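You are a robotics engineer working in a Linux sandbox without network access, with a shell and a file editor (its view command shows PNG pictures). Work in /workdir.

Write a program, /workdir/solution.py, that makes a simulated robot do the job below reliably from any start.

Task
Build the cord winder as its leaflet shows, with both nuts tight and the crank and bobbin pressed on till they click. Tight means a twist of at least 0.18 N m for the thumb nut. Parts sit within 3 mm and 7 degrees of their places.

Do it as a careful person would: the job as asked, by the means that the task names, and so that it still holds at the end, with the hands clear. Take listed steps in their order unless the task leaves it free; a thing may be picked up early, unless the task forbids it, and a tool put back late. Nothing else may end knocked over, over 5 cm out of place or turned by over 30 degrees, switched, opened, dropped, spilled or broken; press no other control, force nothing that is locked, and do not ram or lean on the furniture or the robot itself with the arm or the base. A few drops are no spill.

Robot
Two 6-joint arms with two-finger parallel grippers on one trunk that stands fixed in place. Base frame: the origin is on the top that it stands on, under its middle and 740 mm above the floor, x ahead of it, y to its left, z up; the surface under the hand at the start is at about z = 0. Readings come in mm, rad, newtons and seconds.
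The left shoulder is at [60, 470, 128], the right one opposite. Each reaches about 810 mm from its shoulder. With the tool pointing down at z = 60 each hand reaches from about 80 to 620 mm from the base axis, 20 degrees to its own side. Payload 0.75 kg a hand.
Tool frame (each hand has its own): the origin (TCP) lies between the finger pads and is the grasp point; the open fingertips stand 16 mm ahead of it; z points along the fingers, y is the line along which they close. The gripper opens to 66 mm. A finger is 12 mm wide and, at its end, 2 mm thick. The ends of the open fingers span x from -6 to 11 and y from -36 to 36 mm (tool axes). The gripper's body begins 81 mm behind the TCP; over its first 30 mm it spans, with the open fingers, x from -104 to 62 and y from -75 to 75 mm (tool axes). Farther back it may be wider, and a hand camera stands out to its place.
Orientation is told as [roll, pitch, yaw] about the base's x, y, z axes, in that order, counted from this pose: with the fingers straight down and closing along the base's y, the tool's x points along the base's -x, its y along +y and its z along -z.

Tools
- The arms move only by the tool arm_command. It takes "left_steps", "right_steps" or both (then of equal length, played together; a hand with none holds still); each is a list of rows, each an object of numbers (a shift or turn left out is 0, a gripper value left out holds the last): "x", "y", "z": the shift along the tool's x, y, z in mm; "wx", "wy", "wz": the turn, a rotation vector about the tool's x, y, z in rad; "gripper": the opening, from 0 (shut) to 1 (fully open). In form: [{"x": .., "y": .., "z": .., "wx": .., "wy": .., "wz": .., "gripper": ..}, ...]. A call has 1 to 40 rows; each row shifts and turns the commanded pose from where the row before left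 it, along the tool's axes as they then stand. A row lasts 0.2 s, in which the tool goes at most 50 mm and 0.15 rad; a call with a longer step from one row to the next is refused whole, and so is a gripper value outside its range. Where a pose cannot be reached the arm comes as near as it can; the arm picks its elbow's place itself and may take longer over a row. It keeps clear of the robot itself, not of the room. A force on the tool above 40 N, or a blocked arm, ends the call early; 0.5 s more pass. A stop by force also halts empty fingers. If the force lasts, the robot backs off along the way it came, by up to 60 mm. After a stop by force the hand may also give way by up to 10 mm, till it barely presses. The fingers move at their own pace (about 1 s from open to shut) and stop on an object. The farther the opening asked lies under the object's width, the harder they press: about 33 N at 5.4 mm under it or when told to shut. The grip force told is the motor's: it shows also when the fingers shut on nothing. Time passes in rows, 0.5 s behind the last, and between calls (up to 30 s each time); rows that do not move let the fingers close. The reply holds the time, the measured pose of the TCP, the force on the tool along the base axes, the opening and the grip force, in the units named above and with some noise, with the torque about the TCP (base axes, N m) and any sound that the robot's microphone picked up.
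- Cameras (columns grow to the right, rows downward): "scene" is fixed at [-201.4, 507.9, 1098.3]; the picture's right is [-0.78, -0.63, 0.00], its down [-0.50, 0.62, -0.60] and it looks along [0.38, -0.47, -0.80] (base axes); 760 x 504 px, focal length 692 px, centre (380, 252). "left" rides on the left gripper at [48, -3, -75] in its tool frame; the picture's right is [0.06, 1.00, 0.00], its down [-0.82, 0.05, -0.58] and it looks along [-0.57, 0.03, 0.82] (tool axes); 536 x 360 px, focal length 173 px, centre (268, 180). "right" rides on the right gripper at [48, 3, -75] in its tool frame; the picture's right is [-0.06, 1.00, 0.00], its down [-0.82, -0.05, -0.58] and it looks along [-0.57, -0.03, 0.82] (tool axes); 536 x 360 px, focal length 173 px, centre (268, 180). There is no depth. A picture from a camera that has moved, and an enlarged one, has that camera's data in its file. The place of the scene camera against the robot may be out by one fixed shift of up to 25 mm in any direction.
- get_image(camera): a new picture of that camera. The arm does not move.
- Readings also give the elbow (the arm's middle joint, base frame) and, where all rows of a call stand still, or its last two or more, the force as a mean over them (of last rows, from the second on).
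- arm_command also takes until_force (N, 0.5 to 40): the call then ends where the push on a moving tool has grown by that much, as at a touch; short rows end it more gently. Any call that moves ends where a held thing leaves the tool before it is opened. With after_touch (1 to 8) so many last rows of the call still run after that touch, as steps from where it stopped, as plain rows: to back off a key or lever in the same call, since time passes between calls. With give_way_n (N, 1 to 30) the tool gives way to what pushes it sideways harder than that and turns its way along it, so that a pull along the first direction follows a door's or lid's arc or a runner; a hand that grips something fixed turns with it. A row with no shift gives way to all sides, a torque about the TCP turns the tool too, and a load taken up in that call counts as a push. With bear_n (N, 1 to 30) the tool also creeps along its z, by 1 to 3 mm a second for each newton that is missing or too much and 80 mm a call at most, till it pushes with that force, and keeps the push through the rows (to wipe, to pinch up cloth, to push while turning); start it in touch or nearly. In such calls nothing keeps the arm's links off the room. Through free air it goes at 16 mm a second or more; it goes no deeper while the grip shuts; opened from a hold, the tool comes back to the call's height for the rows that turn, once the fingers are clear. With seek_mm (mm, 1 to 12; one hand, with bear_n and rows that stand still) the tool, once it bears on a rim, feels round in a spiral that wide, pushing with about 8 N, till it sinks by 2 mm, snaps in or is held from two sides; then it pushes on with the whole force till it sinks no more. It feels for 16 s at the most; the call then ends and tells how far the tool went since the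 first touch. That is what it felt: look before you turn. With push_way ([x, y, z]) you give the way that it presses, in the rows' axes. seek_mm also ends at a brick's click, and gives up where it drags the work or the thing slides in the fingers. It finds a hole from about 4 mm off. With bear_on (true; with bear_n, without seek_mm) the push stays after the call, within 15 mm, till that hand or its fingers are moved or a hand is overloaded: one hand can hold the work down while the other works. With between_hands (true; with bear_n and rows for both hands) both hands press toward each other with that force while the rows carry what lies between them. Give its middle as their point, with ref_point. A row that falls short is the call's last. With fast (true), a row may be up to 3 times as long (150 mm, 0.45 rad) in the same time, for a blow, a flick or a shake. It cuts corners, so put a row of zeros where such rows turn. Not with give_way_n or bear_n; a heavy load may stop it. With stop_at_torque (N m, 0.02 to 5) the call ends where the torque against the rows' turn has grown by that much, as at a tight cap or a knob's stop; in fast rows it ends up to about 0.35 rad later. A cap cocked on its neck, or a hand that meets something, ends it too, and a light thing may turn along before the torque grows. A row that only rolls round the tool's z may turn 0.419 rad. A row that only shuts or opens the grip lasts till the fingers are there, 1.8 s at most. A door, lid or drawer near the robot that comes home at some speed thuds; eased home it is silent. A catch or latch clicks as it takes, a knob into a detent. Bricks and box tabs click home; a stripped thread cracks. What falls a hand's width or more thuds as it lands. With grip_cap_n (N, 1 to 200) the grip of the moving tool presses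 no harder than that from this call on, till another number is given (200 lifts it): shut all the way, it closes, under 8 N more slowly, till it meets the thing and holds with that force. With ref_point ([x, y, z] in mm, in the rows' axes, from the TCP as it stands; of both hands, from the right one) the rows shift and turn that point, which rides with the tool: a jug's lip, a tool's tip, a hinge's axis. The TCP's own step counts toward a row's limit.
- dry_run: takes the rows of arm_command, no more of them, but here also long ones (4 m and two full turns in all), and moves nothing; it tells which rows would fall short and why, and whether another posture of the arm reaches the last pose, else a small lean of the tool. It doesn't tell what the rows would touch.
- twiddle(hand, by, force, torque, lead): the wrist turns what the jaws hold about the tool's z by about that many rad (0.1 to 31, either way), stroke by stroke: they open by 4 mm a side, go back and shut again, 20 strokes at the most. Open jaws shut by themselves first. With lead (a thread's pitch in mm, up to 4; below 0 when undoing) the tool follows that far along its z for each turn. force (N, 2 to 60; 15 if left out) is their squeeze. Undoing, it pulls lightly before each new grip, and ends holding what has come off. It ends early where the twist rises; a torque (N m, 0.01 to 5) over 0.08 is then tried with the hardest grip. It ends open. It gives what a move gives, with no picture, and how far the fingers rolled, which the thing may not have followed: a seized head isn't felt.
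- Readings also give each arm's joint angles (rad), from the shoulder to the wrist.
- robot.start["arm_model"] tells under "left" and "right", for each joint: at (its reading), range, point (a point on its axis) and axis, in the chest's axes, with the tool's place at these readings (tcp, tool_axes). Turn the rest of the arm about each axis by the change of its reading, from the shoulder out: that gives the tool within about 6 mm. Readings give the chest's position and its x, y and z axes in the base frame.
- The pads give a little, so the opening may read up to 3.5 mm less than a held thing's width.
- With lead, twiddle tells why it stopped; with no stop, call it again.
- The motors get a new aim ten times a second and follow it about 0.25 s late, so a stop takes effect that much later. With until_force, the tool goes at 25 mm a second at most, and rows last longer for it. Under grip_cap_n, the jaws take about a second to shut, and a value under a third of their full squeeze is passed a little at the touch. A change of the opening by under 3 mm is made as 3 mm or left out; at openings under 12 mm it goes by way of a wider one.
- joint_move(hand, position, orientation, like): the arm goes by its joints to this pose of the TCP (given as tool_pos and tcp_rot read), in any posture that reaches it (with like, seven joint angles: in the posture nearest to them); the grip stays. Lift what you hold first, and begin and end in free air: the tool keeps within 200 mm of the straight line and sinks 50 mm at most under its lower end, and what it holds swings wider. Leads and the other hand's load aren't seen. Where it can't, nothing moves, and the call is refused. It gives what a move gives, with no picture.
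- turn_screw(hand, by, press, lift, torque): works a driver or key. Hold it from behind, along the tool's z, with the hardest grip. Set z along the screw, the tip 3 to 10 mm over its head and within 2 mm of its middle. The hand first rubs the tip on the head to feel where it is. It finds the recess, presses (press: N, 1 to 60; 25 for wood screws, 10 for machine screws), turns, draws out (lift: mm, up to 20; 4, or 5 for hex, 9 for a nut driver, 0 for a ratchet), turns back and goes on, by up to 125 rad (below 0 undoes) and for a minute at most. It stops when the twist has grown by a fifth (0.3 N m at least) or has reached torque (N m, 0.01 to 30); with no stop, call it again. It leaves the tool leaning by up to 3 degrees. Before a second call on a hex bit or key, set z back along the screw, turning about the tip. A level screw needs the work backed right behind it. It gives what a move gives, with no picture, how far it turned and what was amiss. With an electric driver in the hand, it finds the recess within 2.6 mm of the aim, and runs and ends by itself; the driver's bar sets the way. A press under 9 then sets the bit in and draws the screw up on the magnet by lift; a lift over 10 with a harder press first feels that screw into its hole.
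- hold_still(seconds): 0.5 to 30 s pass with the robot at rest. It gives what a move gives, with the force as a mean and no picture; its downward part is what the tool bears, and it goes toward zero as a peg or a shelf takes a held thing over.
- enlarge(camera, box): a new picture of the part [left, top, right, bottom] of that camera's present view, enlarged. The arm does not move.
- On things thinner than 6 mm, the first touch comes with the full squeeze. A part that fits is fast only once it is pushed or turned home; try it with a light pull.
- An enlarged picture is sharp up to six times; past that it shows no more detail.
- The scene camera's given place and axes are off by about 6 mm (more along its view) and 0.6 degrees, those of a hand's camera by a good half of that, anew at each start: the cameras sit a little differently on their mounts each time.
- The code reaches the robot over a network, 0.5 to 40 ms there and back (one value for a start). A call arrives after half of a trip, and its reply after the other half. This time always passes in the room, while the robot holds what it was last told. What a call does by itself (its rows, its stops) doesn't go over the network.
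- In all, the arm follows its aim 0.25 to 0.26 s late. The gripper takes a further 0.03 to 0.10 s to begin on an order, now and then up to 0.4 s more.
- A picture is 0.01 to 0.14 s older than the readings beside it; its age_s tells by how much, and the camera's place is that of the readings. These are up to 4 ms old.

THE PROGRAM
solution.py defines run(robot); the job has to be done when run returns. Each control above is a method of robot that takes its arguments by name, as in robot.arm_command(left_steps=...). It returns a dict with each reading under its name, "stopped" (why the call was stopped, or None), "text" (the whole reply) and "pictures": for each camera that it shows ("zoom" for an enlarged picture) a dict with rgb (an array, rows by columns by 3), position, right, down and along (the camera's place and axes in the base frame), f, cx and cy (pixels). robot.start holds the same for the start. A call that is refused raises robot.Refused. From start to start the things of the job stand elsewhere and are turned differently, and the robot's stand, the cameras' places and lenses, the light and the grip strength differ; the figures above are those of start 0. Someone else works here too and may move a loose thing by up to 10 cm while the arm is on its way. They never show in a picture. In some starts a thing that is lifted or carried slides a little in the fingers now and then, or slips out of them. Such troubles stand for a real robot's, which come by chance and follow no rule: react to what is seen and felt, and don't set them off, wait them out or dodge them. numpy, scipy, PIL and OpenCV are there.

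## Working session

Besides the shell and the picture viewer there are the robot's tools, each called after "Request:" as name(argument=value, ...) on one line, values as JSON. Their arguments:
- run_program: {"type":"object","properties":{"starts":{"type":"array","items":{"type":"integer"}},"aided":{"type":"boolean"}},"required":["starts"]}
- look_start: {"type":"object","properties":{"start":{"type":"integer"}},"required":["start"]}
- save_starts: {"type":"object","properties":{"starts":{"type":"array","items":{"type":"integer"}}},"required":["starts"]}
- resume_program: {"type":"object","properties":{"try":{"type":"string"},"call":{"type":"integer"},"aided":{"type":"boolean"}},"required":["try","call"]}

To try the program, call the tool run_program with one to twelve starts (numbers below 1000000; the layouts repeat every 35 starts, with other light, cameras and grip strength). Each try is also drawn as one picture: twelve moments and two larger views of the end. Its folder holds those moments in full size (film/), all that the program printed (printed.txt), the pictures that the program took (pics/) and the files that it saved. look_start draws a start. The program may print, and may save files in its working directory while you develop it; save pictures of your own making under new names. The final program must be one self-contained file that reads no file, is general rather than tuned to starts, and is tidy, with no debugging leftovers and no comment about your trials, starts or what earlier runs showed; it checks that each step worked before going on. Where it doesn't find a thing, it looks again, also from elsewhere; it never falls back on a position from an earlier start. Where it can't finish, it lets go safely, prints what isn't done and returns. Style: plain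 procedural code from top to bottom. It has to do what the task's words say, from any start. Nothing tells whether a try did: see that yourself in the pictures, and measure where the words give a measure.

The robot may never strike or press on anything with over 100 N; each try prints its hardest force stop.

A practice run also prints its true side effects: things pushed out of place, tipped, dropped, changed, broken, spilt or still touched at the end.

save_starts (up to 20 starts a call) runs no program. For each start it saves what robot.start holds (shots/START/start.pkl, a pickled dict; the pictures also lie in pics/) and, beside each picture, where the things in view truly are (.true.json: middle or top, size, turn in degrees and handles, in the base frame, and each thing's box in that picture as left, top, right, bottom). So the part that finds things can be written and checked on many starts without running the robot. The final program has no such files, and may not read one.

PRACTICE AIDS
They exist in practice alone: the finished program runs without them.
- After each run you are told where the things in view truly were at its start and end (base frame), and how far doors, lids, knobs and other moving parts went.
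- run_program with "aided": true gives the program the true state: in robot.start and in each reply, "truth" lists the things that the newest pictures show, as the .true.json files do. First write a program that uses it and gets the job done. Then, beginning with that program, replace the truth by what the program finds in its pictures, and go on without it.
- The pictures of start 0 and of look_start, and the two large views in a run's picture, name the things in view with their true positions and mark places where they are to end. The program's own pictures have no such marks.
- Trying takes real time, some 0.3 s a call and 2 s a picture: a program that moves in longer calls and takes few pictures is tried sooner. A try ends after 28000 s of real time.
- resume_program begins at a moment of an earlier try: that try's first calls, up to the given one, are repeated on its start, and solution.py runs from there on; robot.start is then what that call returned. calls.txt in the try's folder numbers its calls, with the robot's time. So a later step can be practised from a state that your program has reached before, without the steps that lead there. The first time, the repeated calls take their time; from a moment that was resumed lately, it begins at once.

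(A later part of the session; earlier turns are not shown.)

```bash
cd /workdir && cat src/55_finding.py
```

```text
# ---------------------------------------------------------------- finding the parts

def assembled(job):
    """The parts that are on the board already, as (solids, pose) things."""
    return [thing(part, job['board']) for part in job['built']]


def support_under(job, point):
    return BOARD_TOP if (abs(moved(inv(job['board']), point)[:2]) < (140, 62)).all() else 0.0


def resting_poses(kind):
    """The ways in which a part can rest on a level top, with its middle over the origin."""
    points = corners(kind['solids'])
    for roll in [0] + kind['rolls']:
        for yaw in np.arange(24 if roll % 180 or kind['period'] > PI else 1) * PI / 12:
            frame = pose(rz=yaw) @ pose(rx=np.radians(roll))
            centre = moved(frame, (points.min(0) + points.max(0)) / 2)
            yield pose(-centre[0], -centre[1], -moved(frame, points)[:, 2].min()) @ frame


def coloured(job, tile, name):
    """The pixels that have a part's colours and don't belong to what is built."""
    if 'taken' not in tile:
        tile['taken'] = tinted(tile)['hidden'] | (grown(stencil(tile, assembled(job)), int(tile['f'] / 120)) > 0)
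    if name not in tile:
        mask = np.max([painted(tile, paint) for paint in KINDS[name]['paints']], axis=0) * ~tile['taken']
        tile[name] = cv2.morphologyEx(mask, cv2.MORPH_OPEN, np.ones((2, 2), np.uint8))
    return tile[name]


def expected(tile, kind, frame):
    """The pixels that would have a part's colours if it lay there. A bush's flank is bright only when it faces up."""
    return stencil(tile, [(kind['solids'], frame)], kind['paints'] + ['flank'] * int(tilt(frame) > 0.5)) * ~tile['taken']


def centroid(mask):
    sums = cv2.moments(mask, True)
    return np.array([sums['m10'], sums['m01']]) / max(sums['m00'], 1) + 0.5


def laid_on(job, tile, kind, blob):
    """The resting poses of a part that cover a blob best, shifted onto it."""
    results, spot = [], centroid(blob)
    for frame in resting_poses(kind):
        if not flat(frame) and max(overlap * flat(tried) for overlap, tried in results) > 0.85:
            break
        height = moved(frame, corners(kind['solids']))[:, 2].max() / 2
        floor = support_under(job, on_level(tile, spot, BOARD_TOP + height)[0])
        aim = on_level(tile, spot, floor + height)[0]
        frame = pose(aim[0], aim[1], floor) @ frame
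        for _ in range(5):
            shape = expected(tile, kind, frame)
            shift = aim - on_level(tile, centroid(shape), aim[2])[0]
            if not shape.any() or norm(shift) < 1:
                break
            frame = pose(*shift) @ frame
        results.append((np.count_nonzero(shape & blob) / max(np.count_nonzero(shape | blob), 1), frame))
        if len(results) == 1 and not 0.25 < np.count_nonzero(blob) / max(np.count_nonzero(shape), 1) < 2.8:
            break
    results.sort(key=lambda result: -result[0] - 0.2 * (flat(result[1]) and kind['period'] <= PI))
    return [frame for overlap, frame in results[:4] if overlap > max(0.3, results[0][0] - 0.15)]


def agreement(job, name, frame, tiles):
    """How well the colours of all the pictures that show a place agree with a part's lying there."""
    both = either = 0.0
    for tile in tiles:
        spot, distance = pixels(tile, frame[:3, 3]), norm(frame[:3, 3] - tile['camera'][:3, 3])
        if (abs(spot - (WIDTH / 2, HEIGHT / 2)) < (WIDTH, HEIGHT)).all() and distance < 480:
            mask, shape = coloured(job, tile, name), expected(tile, KINDS[name], frame)
            near = mask * grown(shape, int(6 * tile['f'] / distance))
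            both, either = both + np.count_nonzero(shape & near), either + np.count_nonzero(shape | near)
    return both / (either + 40)


def share_shown(name, frame, tiles):
    """How much of a part at this pose lies within one or another of the nearby pictures."""
    points = moved(frame, corners(KINDS[name]['solids']))
    return np.max([(abs(pixels(tile, points) - (WIDTH / 2, HEIGHT / 2)) < (WIDTH / 2, HEIGHT / 2)).all(1)
                   & (norm(points - tile['camera'][:3, 3], axis=1) < 480) for tile in tiles], axis=0).mean()


def fit_part(kind, guess, tiles, screens, spread, reach, about=None):
    """A part's pose from its edges, and how well they bear it out."""
    reaches = [reach / 1.8 ** k for k in range(6) if reach / 1.8 ** k > 0.9] + [0.6]
    frame, support, _ = fit(kind['solids'], guess, tiles, screens, spread, reaches, 0.6, about)
    return frame, support.sum() / (len(support) + 15)


def fit_eye(frame, tiles):
    """The cord guide's pose, turned about its axis to where the edges bear out its eye best."""
    fits = [fit(EYE, frame @ pose(rz=yaw), tiles, [], (0.3, 0.3, 0.3, 0.008, 0.008, 0.1), (1.2, 0.6, 0.4), 0.3)
            for yaw in np.arange(-7, 8) * PI / 15]
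    best = max(fits, key=lambda result: result[1].sum() / (len(result[1]) + 60))[0]
    return frame @ pose(rz=heading(inv(frame) @ best))


def fit_resting(job, name, guesses, tiles, reach, turns):
    """The best fit of a loose part from some guesses, each with some turns about its axis."""
    kind, fits = KINDS[name], []
    for guess in guesses:
        screens = assembled(job) + [(BOARD, job['board'])] * int(support_under(job, guess[:3, 3]) == 0)
        lying = not flat(guess)
        spread = [5, 5, 1.5] + [0.1 if lying else 0.012] * 2 + [0.15]
        for k in range(turns if 0 < kind['period'] <= PI else 1):
            turned = guess @ pose(rz=k * kind['period'] / turns)
            frame, support = fit_part(kind, turned, tiles, screens, spread, reach, pose(*middle(dict(kind=name, pose=guess))))
            fits.append((frame, support - 0.1 * (lying and name != 'crank')))
        if max(support for _, support in fits) > 0.78:
            break
    return max(fits, key=lambda result: result[1])


def confirmed(job, name, guesses, view, tiles):
    """The sighting of a part, if the edges in one view and the colours in all pictures bear out one of some guesses."""
    frame, support = fit_resting(job, name, guesses, view, 4, 3)
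    colours = 0.9 if name == 'cover' else agreement(job, name, frame, tiles) * share_shown(name, frame, tiles)
    return [dict(kind=name, pose=frame, score=support + colours, support=support)] * int(support > 0.45 and colours > 0.25)


def spot_cover(job, views):
    """The sighting of the cover, if there is one: by its tint, then by its long edges, and last by its holes and ends."""
    tint, _ = top_view([tile for view in views for tile in view], glassy, 16)
    rough, contrast = rectangle(tint, 218, 40, 15, np.radians(np.arange(0, 180, 2)))
    if contrast < 0.1:
        return []
    tiles = min(views, key=lambda view: norm(view[0]['tool'][:3, 3] - rough[:3, 3]))
    kind, eye, fits = KINDS['cover'], tiles[0]['camera'][:3, 3], []
    for height, roll in (12, 0), (0, 0), (9, 0.45), (9, -0.45), (25, 0), (45, 0), (15, 0.9), (15, -0.9), (30, 0.45), (30, -0.45):
        guess = pose(*((eye - rough[:3, 3])[:2] * (height - 13) / (eye[2] - 16))) @ rough @ pose(z=height, rx=roll)
        strips = [fit(kind['solids'][:1], guess @ pose(y=y), tiles, [], (0.1, 8, 2, 0.05, 0.02, 0.1), (8, 4, 2, 1), 2.0)
                  for y in (0, -8, 8)]
        strip = max(strips, key=lambda result: result[1].sum())[0]
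        fits += [fit_part(kind, strip @ pose(x, rz=yaw), tiles, [], (6, 3, 3, 0.05, 0.02, 0.05), 6)
                 for x in range(-50, 51, 10) for yaw in (0, PI)]
        frame, support = max(fits, key=lambda result: result[1])
        if support > 0.68:
            break
    return confirmed(job, 'cover', [frame if tilt(frame) > 0.1 else raised(level(frame), frame[2, 3])], tiles, tiles)


def spot_parts(job, name, views):
    """Sightings of parts of one kind in some views, the surest first."""
    if name == 'cover':
        return spot_cover(job, views)
    tiles = [tile for view in views for tile in view]
    found, blobs = [], []
    for view in views:
        for tile in view:
            mask = coloured(job, tile, name)
            count, labels, stats, spots = cv2.connectedComponentsWithStats(grown(mask, max(1, int(tile['f'] / 200))))
            for index in range(1, count):
                point = on_level(tile, spots[index], 15)[0]
                distance = norm(point - tile['camera'][:3, 3])
                if 100 < stats[index, 4] * (distance / tile['f']) ** 2 < 9000 and distance < 440 and point[0] > 0:
                    blobs.append((distance, point, view, tile, mask * (labels == index)))
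    for _, point, view, tile, blob in sorted(blobs, key=lambda entry: entry[0]):
        if not any(part['score'] > 1.35 and clearance(point[None], [thing(part)])[0] < 15 for part in found):
            guesses = laid_on(job, tile, KINDS[name], blob)
            if guesses and agreement(job, name, guesses[0], tiles) > 0.2:
                found += confirmed(job, name, guesses, view, tiles)
    return distinct(found)


def distinct(parts):
    """The surest of all sightings that claim the same place."""
    kept = []
    for part in sorted(parts, key=lambda part: -part['score']):
        if all(clearance(middle(a)[None], [thing(b)])[0] > 9 for other in kept for a, b in ((part, other), (other, part))):
            kept.append(part)
    return kept


def likely(job, sightings):
    """The surest sightings: of each kind, as many as are still to be built in.

    Those count less that lie where a close look has found no such part.
    """
    wanted, parts = [step['kind'] for step in STEPS[len(job['built']):]], []
    for part in sorted(distinct(sightings), key=lambda part: 0.3 * sum(
            kind == part['kind'] and norm(spot - middle(part)) < 30 for kind, spot in job['misses']) - part['score']):
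        if part['kind'] in wanted and charted(job['room'], middle(part))[0] > -5:
            wanted.remove(part['kind'])
            parts.append(part)
    return parts


def take_stock(job, views):
    """Finds the loose parts in a survey, and charts everything else that stands on the table."""
    tiles = refresh(job, views)
    wanted = [step['kind'] for step in STEPS[len(job['built']):]]
    parts = distinct([part for name in dict.fromkeys(wanted) for part in spot_parts(job, name, views)])
    known = [(BOARD, job['board'])] + assembled(job) + [thing(part) for part in parts if part['kind'] != 'cover']
    for tile in tiles:
        tile['other'] = clutter(tile) & (grown(stencil(tile, known), 9) == 0)
    other, _ = top_view(tiles, lambda tile: tile['other'], 3)
    # Leaflets, walls and the robot are wide, and have less colour than the flat things that lie about.
    dull, count = top_view(tiles, lambda tile: tile['other'] & (tile['strength'] < 0.5), 0)
    _, labels, stats, _ = cv2.connectedComponentsWithStats(grown(np.uint8((dull > 0.3) | (count < 0.02)), 1))
    wide = np.uint8((stats[labels, 2:4].min(2) * CELL > 60) & (labels > 0))
    tall = grown(1 - grown(1 - grown(wide, 14), 23), 8) > 0
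    chart_room(job, tall)
    job['clutter'] = GRID[cv2.morphologyEx(np.uint8(other > 0.45), cv2.MORPH_OPEN, np.ones((2, 2), np.uint8)) > 0]
    job['loose'] = likely(job, parts)
```

```bash
cd /workdir && cat src/60_planning.py src/70_handling.py
```

```text
# ---------------------------------------------------------------- choosing how to take a part

PAD_X = 2.0
SPARE = 15.0
TIP_CORNERS = np.array([(x, 0, FINGER_TIP) for x in (-5, 9)], float)
SLAB_TOP = np.array([(x, y, BOARD_TOP - 4) for x in np.linspace(-140, 140, 41) for y in np.linspace(-62, 62, 19)])
PUSHED = ('nut', 'bobbin', 'crank')


def obstacles(job, part):
    """Points on all the low things that a hand has to stay clear of, but for this part."""
    things = [(BOARD[1:], job['board'])] + assembled(job) + [thing(other) for other in job['loose'] if other is not part]
    litter = job['clutter'][charted(job['room'], job['clutter']) > 0]
    if part is not None:
        litter = litter[clearance(np.c_[litter, np.full(len(litter), middle(part)[2])], [thing(part)]) > 9]
    points = np.vstack([moved(job['board'], SLAB_TOP), np.c_[litter, np.full(len(litter), 14.0)]]
                       + [moved(frame, corners(solids)) for solids, frame in things])
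    return points[np.unique((points / 4).round(), axis=0, return_index=True)[1]]


def hindrance(job, arm, tool, width, points):
    """How bad a pose is for taking hold or letting go: 0 where there is plenty of room, infinite out of reach."""
    above = raised(tool, 25)
    q = reachable(arm, tool) if stretch(arm, above) < 580 and elbow_room(arm, above) > 17 else None
    if q is None:
        return np.inf
    near = points[norm(points - moved(tool, (0, 0, -80)), axis=1) < 200]
    fingers = clearance(near, fingers_at(tool, width + SPARE)).min(initial=99)
    palm = clearance(near, [(PALM, tool)]).min(initial=99)
    joints = np.minimum(q - arm['range'][:, 0], arm['range'][:, 1] - q).min()
    shortfalls = np.array([(9 - fingers) / 3.5, (15 - palm) / 6, (20 - headroom(job, arm, tool)) / 14,
                           (stretch(arm, above) - 540) / 25, (0.45 - joints) / 0.14, (abs(q[3]) - 0.5) / 0.6])
    return (np.maximum(shortfalls, 0) ** 2).sum()


def standing(part):
    return tilt(part['pose']) < 0.5 or part['kind'] == 'cover'


def grasps(job, part):
    """The ways to take a part: the tool's lean about the closing line, the width of the grip and the tool's pose."""
    kind, frame = KINDS[part['kind']], part['pose']
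    yaws, slope = np.arange(24) * PI / 12, np.eye(3)
    if standing(part):
        width, spot, bite, leans = kind['width'], (0, 0, kind['hold']), kind['bite'], (0, 0.2, 0.35, 0.5)
        slope = (frame if tilt(frame) > 0.08 else level(frame))[:3, :3]
        if kind['period'] > PI:
            yaws = 0, PI
    else:
        width, spot, bite, leans = kind['lying'][0], (kind['lying'][1], 0, kind['lying'][2]), 6, (0, 0.3, 0.45, 0.6, 0.75, 0.87)
        if tilt(frame) < PI - 0.15:
            yaws = np.arctan2(frame[1, 2], frame[0, 2]) + np.array([0, PI])
    floor = 0.8 if standing(part) else max(0.8, moved(frame, corners(kind['solids']))[:, 2].min() + 1)
    tips = np.vstack([TIP_CORNERS + (0, side * width / 2, 0) for side in (1, -1)])
    for lean in sorted({side * lean for lean in leans for side in (1, -1)}):
        for yaw in yaws:
            tool = pose(rz=yaw) @ DOWN @ pose(ry=lean) @ pose(x=-PAD_X * (part['kind'] != 'nut'), z=bite - FINGER_TIP)
            tool = raised(tool, standing(part) * max(0, -bite - 0.5 - moved(tool, tips)[:, 2].min()))
            tool = placed(slope, moved(frame, spot)) @ tool
            yield lean, width, raised(tool, max(0, floor - moved(tool, tips)[:, 2].min()))


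def meshing(job, name):
    """The turn on the board at which a gear's teeth fall between those of the gear before it."""
    before = job['built'][-1]
    own, other = KINDS[name]['period'], KINDS[before['kind']]['period']
    return PI + own / 2 - heading(before['pose']) * own / other


def seats(job, step):
    """All the poses on the board in which a part counts as rightly placed."""
    period = KINDS[step['kind']]['period']
    if step['kind'] in ('medium', 'small'):
        yaws = meshing(job, step['kind']) + np.arange(0, 2 * PI - 0.01, period)
    else:
        yaws = np.arange(0, 2 * PI - 0.01, period if step['keyed'] else PI / 12)
    return [step['seat'] @ pose(rz=yaw) for yaw in yaws]


def best_seat(job, arm, step, held, width, points):
    """The cost and pose of the seat that suits a part as it is held."""
    options = []
    for seat in seats(job, step):
        tool = job['board'] @ seat @ inv(held)
        over = raised(tool, step['entry'] - seat[2, 3] + 8)
        options.append((hindrance(job, arm, tool, width, points) + max(0, stretch(arm, over) - 555) / 8
                        + (np.inf if stretch(arm, over) > 580 else 0), seat))
    return min(options, key=lambda option: option[0])


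def free_spots(job, arm, step, radius, points):
    """Bare places on the table with their costs, least where the arm that can reach the part's seat takes it easily."""
    seat = raised(job['board'] @ step['seat'], 60) @ DOWN
    taker = min(job['arms'].values(), key=lambda other: stretch(other, seat))
    spots = GRID[::6, ::6].reshape(-1, 2)
    own, reach = (norm(spots - other['shoulder'][:2], axis=1) for other in (arm, taker))
    free, room = cKDTree(points[:, :2]).query(spots)[0] - radius, charted(job['room'], spots)
    costs = (np.clip((35 - free) / 12, 0, 9) ** 2 + np.clip((135 - room) / 30, 0, 9) ** 2
             + np.clip(abs(reach - 400) / 20 - 6, 0, 5) + np.clip(abs(own - 400) / 50 - 2, 0, 9))
    usable = np.flatnonzero((free > 14) & (room > 70) & (own < 650) & (spots[:, 0] > 90))
    return [(costs[index], spots[index]) for index in usable[np.argsort(costs[usable])][:40]]


def righting(job, part, points):
    """The cost of taking up a lying part with the hand leaning toward its top, so that it can be stood up."""
    return min(hindrance(job, arm, tool, width, points) for arm in job['arms'].values()
               for lean, width, tool in grasps(job, part) if abs(lean) == 0.6 and tool[:3, 2] @ part['pose'][:3, 2] < 0)


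def best_spot(job, arm, step, part, held, width, points, limit):
    """The cost and tool pose for setting a part down: upright if that can be, else on its side."""
    kind = KINDS[step['kind']]
    upright = np.arctan2(held[0, 2], -held[2, 2])
    shape = moved(held, corners(kind['solids']))
    sideways = 6 if tilt(part['pose']) > 2.4 else 13 + 30 * part.get('moves', 0)
    best = limit, None
    for extra, left in (0, 0), (1, kind['teeter']), (sideways, PI / 2):
        lean = upright - np.sign(upright) * left
        if extra > best[0] or abs(lean) > 0.88 or left > 0 and abs(upright) < 0.6:
            continue
        body = moved(DOWN @ pose(ry=lean), shape)
        centre = (body.min(0) + body.max(0)) / 2
        height = max(0.3 - body[:, 2].min(), 0.5 - moved(DOWN @ pose(ry=lean), TIP_CORNERS)[:, 2].min())
        for cost, spot in free_spots(job, arm, step, norm(body[:, :2] - centre[:2], axis=1).max(), points):
            for yaw in np.arange(12) * PI / 6:
                tool = pose(*spot, height, rz=yaw) @ pose(-centre[0], -centre[1]) @ DOWN @ pose(ry=lean)
                total = extra + cost + 2 * abs(lean)
                if total < best[0]:
                    total += hindrance(job, arm, tool, width, points)
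                if total < best[0] and left > 1:
                    total += righting(job, dict(part, pose=tool @ held), points)
                if total < best[0]:
                    best = total, tool
    return best


def plan(job, part, step):
    """The cost of taking a part, with the arm and the tool's pose for it and whether it can go straight to its seat."""
    points, upright = obstacles(job, part), standing(part)
    picks = [(hindrance(job, arm, tool, width, points) + abs(lean) * (6 if upright else 2), arm, lean, width, tool)
             for arm in job['arms'].values() for lean, width, tool in grasps(job, part)]
    best, tried = (200, None), set()
    for cost, arm, lean, width, tool in sorted(picks, key=lambda pick: pick[0]):
        if cost >= best[0]:
            break
        held = inv(tool) @ part['pose']
        way = arm['hand'], lean, np.sign(held[0, 2]) * (not upright)
        if upright and (step['keyed'] or way not in tried) and (lean == 0 or step['kind'] not in PUSHED):
            total = cost + best_seat(job, arm, step, held, width, points)[0]
            if total < best[0]:
                best = total, (arm, tool, True)
        detour = 5 + 6 * part.get('moves', 0) * upright + 100 * (step['kind'] == 'cover')
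        if way not in tried and cost + detour < best[0]:
            total, down = best_spot(job, arm, step, part, held, width, points, best[0] - cost - detour)
            if down is not None:
                best = cost + detour + total, (arm, tool, False)
        tried.add(way)
    return best


# ---------------------------------------------------------------- taking and setting down

def close_ups(arm, name, frame, margin):
    """Pictures that show a part at this pose as large as can be; the long cover takes three."""
    points = corners(KINDS[name]['solids'])
    sections = [np.clip(points, (x - 45, -99, -99), (x + 45, 99, 99)) for x in ((-66, 0, 66) if name == 'cover' else (5,))]
    return snap(arm, [box_around(arm, moved(frame, section), margin) for section in sections])


def look_around(job):
    """Surveys the table anew."""
    take_stock(job, survey(job))


def choose(job, step):
    """The loose part that suits a step best, and the plan for taking it."""
    for _ in range(2):
        options = [(*plan(job, part, step), part) for part in job['loose'] if part['kind'] == step['kind']]
        options = [option for option in options if option[1] is not None]
        if options:
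            _, way, part = min(options, key=lambda option: option[0] + 30 * max(0, 1.3 - option[2]['score']))
            return part, way
        look_around(job)
    raise RuntimeError('no %s is found where a hand can get at it' % step['name'])


def find_again(job, arm, part):
    """Looks at a loose part from above and brings the stock up to date. Returns the part if it lies as expected."""
    name, tiles = part['kind'], close_ups(arm, part['kind'], part['pose'], 14)
    found = spot_parts(job, name, [tiles]) + confirmed(job, name, [part['pose']], tiles, tiles)
    if not any(seen['support'] > 0.55 for seen in found):
        job['misses'].append((name, middle(part)))
        found = spot_parts(job, name, [snap(arm, WIDE)])
    found = [seen for seen in found if seen['support'] > 0.55 and seen['score'] > 1.1]
    job['loose'] = likely(job, [other for other in job['loose'] if other is not part] + found)
    for seen in job['loose']:
        if any(seen is other for other in found) and norm(middle(seen) - middle(part)) < 45:
            seen['moves'] = part.get('moves', 0)
            axes = [0, 2] if KINDS[name]['period'] > PI else [2]
            if norm(middle(seen) - middle(part)) < 9 and (seen['pose'][:3, axes] * part['pose'][:3, axes]).sum(0).min() > 0.97:
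                return seen
    return None


def like_grasp(job, part, tool):
    """The width and the tool's pose of the grasp that is most like a planned one."""
    _, width, tool = min(grasps(job, part), key=lambda grasp: norm(grasp[2][:3, :3] - tool[:3, :3]))
    return width, tool


def rise(job, arm):
    """Lifts the tool straight up till it and its load are clear of the work."""
    tool = tool_pose(arm)
    for height in tool[2, 3] + 25, job['top'] + hang(arm, tool) + 12:
        goal = lifted(arm, tool, height)
        if goal is not None and goal[2, 3] > tool_pose(arm)[2, 3] + 4:
            slide(arm, goal)


def sink(arm, goal):
    """Lowers the tool to a pose in short steps. Returns whether it got there with nothing in the way."""
    for height in np.arange(0, max(tool_pose(arm)[2, 3] - goal[2, 3] - 5, 1), 15)[::-1]:
        slide(arm, lifted(arm, goal, goal[2, 3] + height))
        if tool_pose(arm)[2, 3] > goal[2, 3] + height + 9:
            return False
    return True


def holding(arm):
    return arm['load'] is not None and abs(arm['opening'] - arm['load']['opening']) < 4


def sight_load(arm, spread=(2, 0.4, 2, 0.01, 0.06, 0.02)):
    """Measures how the part sits in the fingers."""
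    load = arm['load']
    if not holding(arm):
        raise RuntimeError('the %s has slipped from the fingers' % load['kind'])
    tiles = close_ups(arm, load['kind'], tool_pose(arm) @ load['pose'], 8)
    tool = tiles[0]['tool']
    pivot = tool @ pose(PAD_X, 0, 10)
    for reach, swings in (2.5, [0]), (7, [0]), (7, np.arange(-1.5, 1.6, 0.15)):
        frame, support = max((fit_part(KINDS[load['kind']], pivot @ pose(ry=swing) @ inv(pivot) @ tool @ load['pose'], tiles, [],
                                       np.array(spread) * reach / 2.5, reach, pivot) for swing in swings),
                             key=lambda result: result[1])
        if support > 0.55:
            load['pose'] = inv(tool) @ (fit_eye(frame, tiles) if load['kind'] == 'guide' else frame)
            return
    raise RuntimeError('the %s does not sit in the fingers as it should' % load['kind'])


def grip(job, arm, part, tool):
    """Goes down round a part that lies under the hand, and shuts the fingers on it."""
    width, tool = like_grasp(job, part, tool)
    set_fingers(arm, width + SPARE)
    slide(arm, raised(tool, 9), calm=True)
    frame, support = fit_resting(job, part['kind'], [part['pose']], close_ups(arm, part['kind'], part['pose'], 8), 3, 1)
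    if support < 0.33:
        raise RuntimeError('the %s is not between the fingers' % part['kind'])
    part['pose'] = frame
    _, tool = like_grasp(job, part, tool)
    poise(arm, tool, 5, 1.2, TIP_CORNERS)
    dip(arm, tool[2, 3], 3)
    held = inv(tool_pose(arm)) @ part['pose']
    set_fingers(arm, 0)
    if not width - 6 < arm['opening'] < width + 3:
        raise RuntimeError('the fingers have missed the %s' % part['kind'])
    job['loose'] = [other for other in job['loose'] if other is not part]
    arm['load'] = dict(part, pose=pose(y=(inv(tool) @ part['pose'] - held)[1, 3]) @ held, opening=arm['opening'], lay=part)


def take(job, step):
    """Picks up a part for a step. Returns the arm, and whether the part can go straight to its seat."""
    for _ in range(6):
        part, (arm, tool, direct) = choose(job, step)
        take_turn(job, arm['hand'])
        travel(job, arm, lifted(arm, tool, job['top'] + 26), FULL_OPENING)
        part = find_again(job, arm, part)
        if part is not None:
            grip(job, arm, part, tool)
            rise(job, arm)
            sight_load(arm, (2, 0.6, 2, 0.02, 0.06, 0.05))
            return arm, direct
    raise RuntimeError('the %s is not where it was seen' % step['name'])


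def let_go(job, arm):
    """Opens the fingers just clear of the part, and lifts them away."""
    relax(arm)
    set_fingers(arm, arm['opening'] + SPARE)
    arm['load'] = None
    rise(job, arm)


def set_down(job, arm, step):
    """Puts the held part on a bare place of the table, from where it is easier to build in."""
    load = arm['load']
    _, tool = best_spot(job, arm, step, load['lay'], load['pose'], arm['opening'], obstacles(job, None), 500)
    if tool is None:
        raise RuntimeError('there is no room to set the %s down' % step['name'])
    travel(job, arm, lifted(arm, tool, job['top'] + hang(arm, tool)))
    with suppress(RuntimeError):
        sight_load(arm)
    goal = raised(tool, hang(arm, tool) - tool[2, 3])
    if sink(arm, raised(goal, 8)):
        poise(arm, goal, 5, 3, TIP_CORNERS)
        dip(arm, goal[2, 3] - 1.5, 3)
    frame = tool_pose(arm) @ load['pose']
    if tilt(frame) < 0.9:
        frame = level(frame)
    let_go(job, arm)
    job['loose'].append(dict(kind=load['kind'], pose=frame, score=1.5, moves=load.get('moves', 0) + 1))
```

```bash
cd /workdir && cat src/80_building.py src/90_main.py
```

```text
# ---------------------------------------------------------------- building

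TIGHT, PITCH, THREAD = 0.18, 1.0, 6.0
# For the parts that are pressed on: the height of the top, and the opening of the fingers that press it.
PRESSED = dict(bobbin=(30, 23), crank=(13.6, 0))
OFFSETS = [(0, 0), (0, 0), (0, 0)] + [(0.9 * np.cos(a), 0.9 * np.sin(a)) for a in np.arange(6) * 2.1 + np.arange(6) // 3]


def sight_base(job, arm):
    """Measures the board's pose afresh from where the hand is. Returns whether it is found about where it was."""
    tiles = snap(arm, WIDE)
    screens = assembled(job) + ([thing(arm['load'], tiles[0]['tool'])] if arm['load'] else [])
    fits, frame = [], job['board']
    for shifts in [(0, 0)], [(0, y) for y in range(-24, 25, 8)], [(x, 0) for x in range(-40, 41, 8)]:
        fits += [fit_board(tiles, frame @ pose(*shift), screens, (6, 3, 1.5, 0.8), (3, 3, 0.05, 0.0005, 0.0005, 0.03))
                 for shift in shifts]
        frame, slab, pins = max(fits, key=lambda result: result[1] + result[2] / 2)
        if slab > 0.78 and pins > 0.35 and norm(gap(frame, job['board'])[:3]) < 2:
            break
    if slab > 0.6:
        job['board'] = level(frame)
    return slab > 0.6


def seek_base(job, arm):
    """Looks for a board that is not where it was, from high above and from several sides."""
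    for number, roll in enumerate((0, 1.5, -1.5, 2.6, -2.6)):
        goal = board_view(job, arm, roll, 2.4 * number, 280)
        if goal is not None:
            travel(job, arm, goal)
            both = sight_board(job, snap(arm, WIDE))
            if both:
                job['board'] = level(both[0][0])
                return
    raise RuntimeError('the base is not to be seen')


def sight_pin(job, arm, step):
    """Shifts the board's pose to a close-up of the step's pin, or of all that the cover goes onto."""
    if step['pin'] is None:
        marks = BOARD[1:] + [solid(moved(part['pose'], piece['points']), piece['paint'])
                             for part in job['built'] for piece in KINDS[part['kind']]['solids']]
        tiles, screens = close_ups(arm, 'cover', raised(job['board'] @ step['seat'], -10), 12), []
        spread = (1.5, 1.5, 0.5, 0.002, 0.002, 0.004)
    else:
        x, y, radius, tip = step['pin']
        marks = [pin(x, y, radius, tip)] + rims(tip, radius - 0.75, x=x, y=y)
        tiles = snap(arm, [box_around(arm, moved(job['board'], [(x, y, tip)]), 0)])
        screens = [thing(arm['load'], tiles[0]['tool'])]
        screens += [(solids if tip < 80 else [piece for piece in solids if piece['paint'] != 'steel'], frame)
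                    for solids, frame in assembled(job)]
        spread = (1.5, 1.5, 0.01, 0.0001, 0.0001, 0.0001)
    frame, support, _ = fit(marks, job['board'], tiles, screens, spread, (3, 1.6, 0.9, 0.5), 0.4)
    support = support.sum() / (len(support) + 10)
    if support > 0.4:
        job['board'] = level(frame)
    return frame, support, marks, tiles


def tool_for(job, arm, seat, height):
    """The tool's pose that holds the load over its seat, with its foot at this height."""
    return job['board'] @ raised(seat, height - seat[2, 3]) @ inv(arm['load']['pose'])


def foot_height(arm, step):
    return moved(tool_pose(arm) @ arm['load']['pose'], step['bores'])[:, 2].max()


def over_seat(job, arm, seat, back=0.0):
    """The pose that holds the load over its seat, clear of the work, or so far back from there; None if out of reach."""
    tool = tool_for(job, arm, seat, seat[2, 3])
    ahead = tool[:3, 0] * (1, 1, 0) / norm(tool[:2, 0])
    return lifted(arm, pose(*(-back * ahead)) @ tool, job['top'] + hang(arm, tool) + 9)


def peek_pose(job, arm, step, seat):
    """A pose near the seat from which the camera looks past the load at the pin, as straight down as can be."""
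    best = np.inf, over_seat(job, arm, seat)
    for back in range(-20, 100, 10) if step['pin'] else ():
        tool = over_seat(job, arm, seat, back)
        if tool is not None and headroom(job, arm, tool) > 12:
            tip = moved(job['board'], (*step['pin'][:2], step['pin'][3]))
            view = dict(camera=tool @ arm['mount'], f=arm['f'], centre=np.array([WIDTH, HEIGHT]) / 2)
            ray = np.linspace(view['camera'][:3, 3], tip, 50)
            free = clearance(ray, [thing(arm['load'], tool)] + fingers_at(tool, arm['opening'])).min()
            if free > 6 and pixels(view, tip)[1] > 22 and norm((ray[0] - tip)[:2]) < best[0]:
                best = norm((ray[0] - tip)[:2]), tool
    return best[1]


def enter(job, arm, step):
    """Carries the held part to its pin and gets its bore over the tip. Returns the seat that it is bound for."""
    for again in range(3):
        cost, seat = best_seat(job, arm, step, arm['load']['pose'], arm['opening'], obstacles(job, None))
        if cost > 150:
            raise RuntimeError('the place of the %s is out of reach' % step['name'])
        travel(job, arm, peek_pose(job, arm, step, seat))
        if sight_base(job, arm):
            break
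        seek_base(job, arm)
    for count, offset in enumerate(OFFSETS):
        if count:
            withdraw(arm, 12)
            slide(arm, over_seat(job, arm, seat))
            slide(arm, peek_pose(job, arm, step, seat), calm=True)
            sight_base(job, arm)
        sight_load(arm)
        sight_pin(job, arm, step)
        slide(arm, over_seat(job, arm, seat), calm=step['pin'] is None)
        slide(arm, tool_for(job, arm, seat, step['entry'] + 7))
        sight_load(arm)
        between = (step['entry'] - step['last']) / 2
        goal = pose(*offset) @ tool_for(job, arm, seat, step['last'] + between - 1)
        poise(arm, goal, 5 + between, 0.5, moved(arm['load']['pose'], step['bores']))
        dip(arm, goal[2, 3] - between - 5, 2.5)
        if foot_height(arm, step) < step['last'] - 2.5:
            sight_load(arm)
            if foot_height(arm, step) < step['last'] - 2.5:
                return seat
    raise RuntimeError('the %s does not go onto its pin' % step['name'])


def lower(job, arm, step, seat):
    """Slides the held part down its pin to its seat, and rocks it where it catches."""
    catches = 0
    while foot_height(arm, step) > seat[2, 3] + 0.8:
        before = foot_height(arm, step)
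        slide(arm, tool_for(job, arm, seat, max(before - 10, seat[2, 3] - 1.5 - 2.5 * catches)), pace=6)
        if foot_height(arm, step) > before - 1:
            catches += 1
            if foot_height(arm, step) < seat[2, 3] + 2.5 + 2 * (step['kind'] in PRESSED):
                break
            if catches > 3:
                raise RuntimeError('the %s catches on its way down' % step['name'])
            rock = np.eye(6)[5] * (0.12 if step['kind'] in ('medium', 'small') else 0) + 0.7 * SWAY
            drive(arm, swaying(arm['aim'], rock))


def swing_room(job, arm):
    """The two angles between which the wrist can roll with the hand clear of everything tall."""
    ends = []
    for way in -1, 1:
        q = arm['q'].copy()
        while way * q[5] < 2.75 and headroom(job, arm, true_chain(arm, q + np.eye(6)[5] * 0.1 * way)[0]) > 5:
            q[5] += 0.1 * way
        ends.append(q[5])
    return ends


def regrip(job, arm, nut, angle):
    """Opens the fingers round a nut on its stud, rolls the wrist to an angle, and takes a new grip, true to its middle."""
    set_fingers(arm, KINDS['nut']['width'] + 9)
    roll(arm, angle - arm['q'][5])
    nut['pose'], support = fit_resting(job, 'nut', [nut['pose']], close_ups(arm, 'nut', nut['pose'], 10), 6, 1)
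    if support < 0.5:
        raise RuntimeError('the nut is not between the fingers')
    tool = tool_pose(arm)
    x, y, z = moved(inv(tool), nut['pose'][:3, 3])
    if abs(x) > 2 or abs(y) > 2.5 or not 17.5 < z < 23.5:
        grip(job, arm, nut, tool)
    else:
        set_fingers(arm, 0)
    if not holding(arm):
        raise RuntimeError('the fingers have lost the nut')


def screw_on(job, arm, step):
    """Runs the held nut down its stud stroke by stroke, and tightens it in small steps while measuring the twist.

    Fingers that slip far round a tight nut roll off it, so they take a new grip after every few such steps.
    """
    first, last = swing_room(job, arm)
    rest = min(foot_height(arm, step) - step['seat'][2, 3], THREAD)
    nut = dict(kind='nut', on_pin=True, pose=raised(level(tool_pose(arm) @ arm['load']['pose']), step['seat'][2, 3] + rest))
    turned, slipped, strained, twists = 0.0, 0.0, 0, []
    while turned < 70 and strained < 25:
        angle = 0.07 if strained else 1.05 if turned < (rest - 1.2) * 2 * PI / PITCH else 0.27
        if arm['q'][5] + angle > last + 0.2 or arm['reply']['stopped']:
            regrip(job, arm, nut, first)
            slipped = 0.0
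        elif slipped > 0.2 or strained % 5 == 4:
            regrip(job, arm, nut, arm['q'][5] + (PI / 2 if arm['q'][5] < first + PI / 2 else -PI / 2))
            slipped = 0.0
        twists.append(roll(arm, angle))
        met = np.array(twists) - min(np.median(twists[:20]), 0.07)
        turned, slipped, strained = turned + angle, slipped + angle * (met[-1] > 0.2), (strained + 1) * (met[-1] > 0.09)
        if strained >= 6 and np.sort(met[-strained:])[-3:].mean() > TIGHT + (0.09 if strained < 16 else 0.02):
            return np.sort(met[-strained:])[-3:].mean()
    raise RuntimeError('the %s does not get tight' % step['name'])


def press_on(job, arm, step, seat):
    """Presses the part that rests on its shaft home with the fingertips."""
    top, opening = PRESSED[step['kind']]
    held = arm['load']['pose']
    let_go(job, arm)
    for _ in range(3):
        if arm['clicked']:
            return
        goal = job['board'] @ seat @ inv(held)
        goal = pose(*moved(job['board'] @ seat, (0, 0, top + 2)), rz=heading(goal) + PI) @ DOWN @ pose(x=-PAD_X, z=-FINGER_TIP)
        slide(arm, raised(goal, 12), opening=opening)
        poise(arm, goal, 5, 1.2, TIP_CORNERS)
        dip(arm, goal[2, 3] - 3, 4)
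        bear_down(arm, 32)
        rise(job, arm)
        set_fingers(arm, FULL_OPENING)
        sight_base(job, arm)
    if not arm['clicked']:
        raise RuntimeError('the %s does not click' % step['name'])


def sight_on_pin(job, arm, step, seat, heights):
    """The pose on the board of a part that is seen on its pin, sought at some heights over its seat; or None."""
    kind, fits = KINDS[step['kind']], []
    tiles = close_ups(arm, step['kind'], job['board'] @ raised(seat, np.mean(heights)), 8 + max(heights))
    for height in heights:
        frame, support = fit_part(kind, job['board'] @ raised(seat, height), tiles, assembled(job), (1, 1, 2, 0.03, 0.03, 0.1), 3)
        aside = (moved(inv(job['board']) @ frame, step['bores']) - moved(seat, step['bores']))[:, :2]
        if support > 0.48 and norm(aside, axis=1).max() < 2.5 and tilt(frame) < 0.1 and frame[2, 3] > seat[2, 3] - 3.5:
            fits.append((support, frame))
    if not fits:
        return None
    frame = max(fits, key=lambda result: result[0])[1]
    return inv(job['board']) @ (fit_eye(frame, tiles) if step['kind'] == 'guide' else frame)


def finish(job, arm, seat, step):
    """Brings a part that is held on its pin home, lets go, and checks from above that it sits in its place."""
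    arm['load']['on_pin'] = True
    if step['kind'] == 'nut':
        screw_on(job, arm, step)
    else:
        lower(job, arm, step, seat)
    if step['kind'] in PRESSED:
        press_on(job, arm, step, seat)
    else:
        let_go(job, arm)
    frame = sight_on_pin(job, arm, step, seat, [0])
    if frame is None and sight_base(job, arm):
        frame = sight_on_pin(job, arm, step, seat, [0])
    if (frame is None or frame[2, 3] > seat[2, 3] + 2.8
            or step['keyed'] and abs(wrapped(heading(frame) - heading(seat), KINDS[step['kind']]['period'])) > 0.1):
        raise RuntimeError('the %s does not sit in its place' % step['name'])
    job['built'].append(dict(kind=step['kind'], pose=pose(*seat[:3, 3], rz=heading(frame))))
    job['top'] = max(job['top'], moved(seat, corners(KINDS[step['kind']]['solids']))[:, 2].max())


# ---------------------------------------------------------------- the job

def bring(job, step):
    """Fetches a step's part and gets it onto its pin. Returns the arm that holds it, and its seat."""
    for _ in range(5):
        arm, direct = take(job, step)
        if direct:
            return arm, enter(job, arm, step)
        set_down(job, arm, step)
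    raise RuntimeError('the %s cannot be taken the right way up' % step['name'])


def free_hands(job, step):
    """Lifts both hands clear. What they carry is set down, and what is on its pin stays there."""
    for arm in job['arms'].values():
        read(arm, arm['robot'].hold_still(seconds=0.5))
        if holding(arm) and not arm['load'].get('on_pin'):
            relax(arm)
            rise(job, arm)
            set_down(job, arm, step)
        else:
            let_go(job, arm)


def regain(job, step):
    """After a mishap, takes hold of the part again where it was left on its pin, or else seeks and brings it anew."""
    free_hands(job, step)
    place = job['board'] @ raised(step['seat'], 60) @ DOWN
    arm = take_turn(job, min(job['arms'], key=lambda hand: stretch(job['arms'][hand], place)))
    seek_base(job, arm)
    part, points = dict(kind=step['kind'], pose=job['board'] @ seats(job, step)[0]), obstacles(job, None)
    _, _, tool = min(grasps(job, part), key=lambda grasp: 20 * abs(grasp[0]) + hindrance(job, arm, grasp[2], grasp[1], points))
    clear = max(job['top'], step['entry'] + corners(KINDS[step['kind']]['solids'])[:, 2].max())
    travel(job, arm, lifted(arm, tool, clear + 22), FULL_OPENING)
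    sight_base(job, arm)
    frame = sight_on_pin(job, arm, step, seats(job, step)[0], np.arange(0, step['last'] - step['seat'][2, 3] - 2, 4))
    if frame is None:
        look_around(job)
        return bring(job, step)
    grip(job, arm, dict(part, pose=job['board'] @ frame), tool)
    return arm, min(seats(job, step), key=lambda seat: abs(wrapped(heading(seat) - heading(frame))))


def retire(job, arm):
    """Lowers whatever a hand still holds onto what lies under it, lets go, and takes the arm out of the way."""
    if holding(arm):
        tool = tool_pose(arm)
        sink(arm, raised(tool, hang(arm, tool) - tool[2, 3]))
        let_go(job, arm)
    park(job, arm)


def get_ready(job):
    """Finds the board, learns the arms' errors from it, and finds the parts."""
    views = survey(job)
    board = spot_board(refresh(job, views))
    if board is None:
        raise RuntimeError('the base is not to be seen')
    job['board'] = board
    calibrate(job)
    take_stock(job, views)


def run(robot):
    job = dict(arms={hand: make_arm(robot, hand) for hand in ('left', 'right')}, top=66.0, built=[],
               surveys=0, misses=[])
    chart_room(job, np.zeros(GRID.shape[:2], bool))
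    mishaps = 0
    while len(job['built']) < len(STEPS) and mishaps < 6:
        step = STEPS[len(job['built'])]
        try:
            if 'loose' not in job:
                get_ready(job)
            finish(job, *(regain if mishaps else bring)(job, step), step)
        except Exception as trouble:
            print('%s: %s' % (step['name'], trouble))
            mishaps += 1
        else:
            mishaps = 0
            for arm in job['arms'].values():
                arm['clicked'] = False
    with suppress(Exception):
        free_hands(job, step)
    for arm in job['arms'].values():
        with suppress(Exception):
            retire(job, arm)
    left = [step['name'] for step in STEPS[len(job['built']):]]
    print('Not done: ' + ', '.join(left) if left else 'The cord winder is built.')
```

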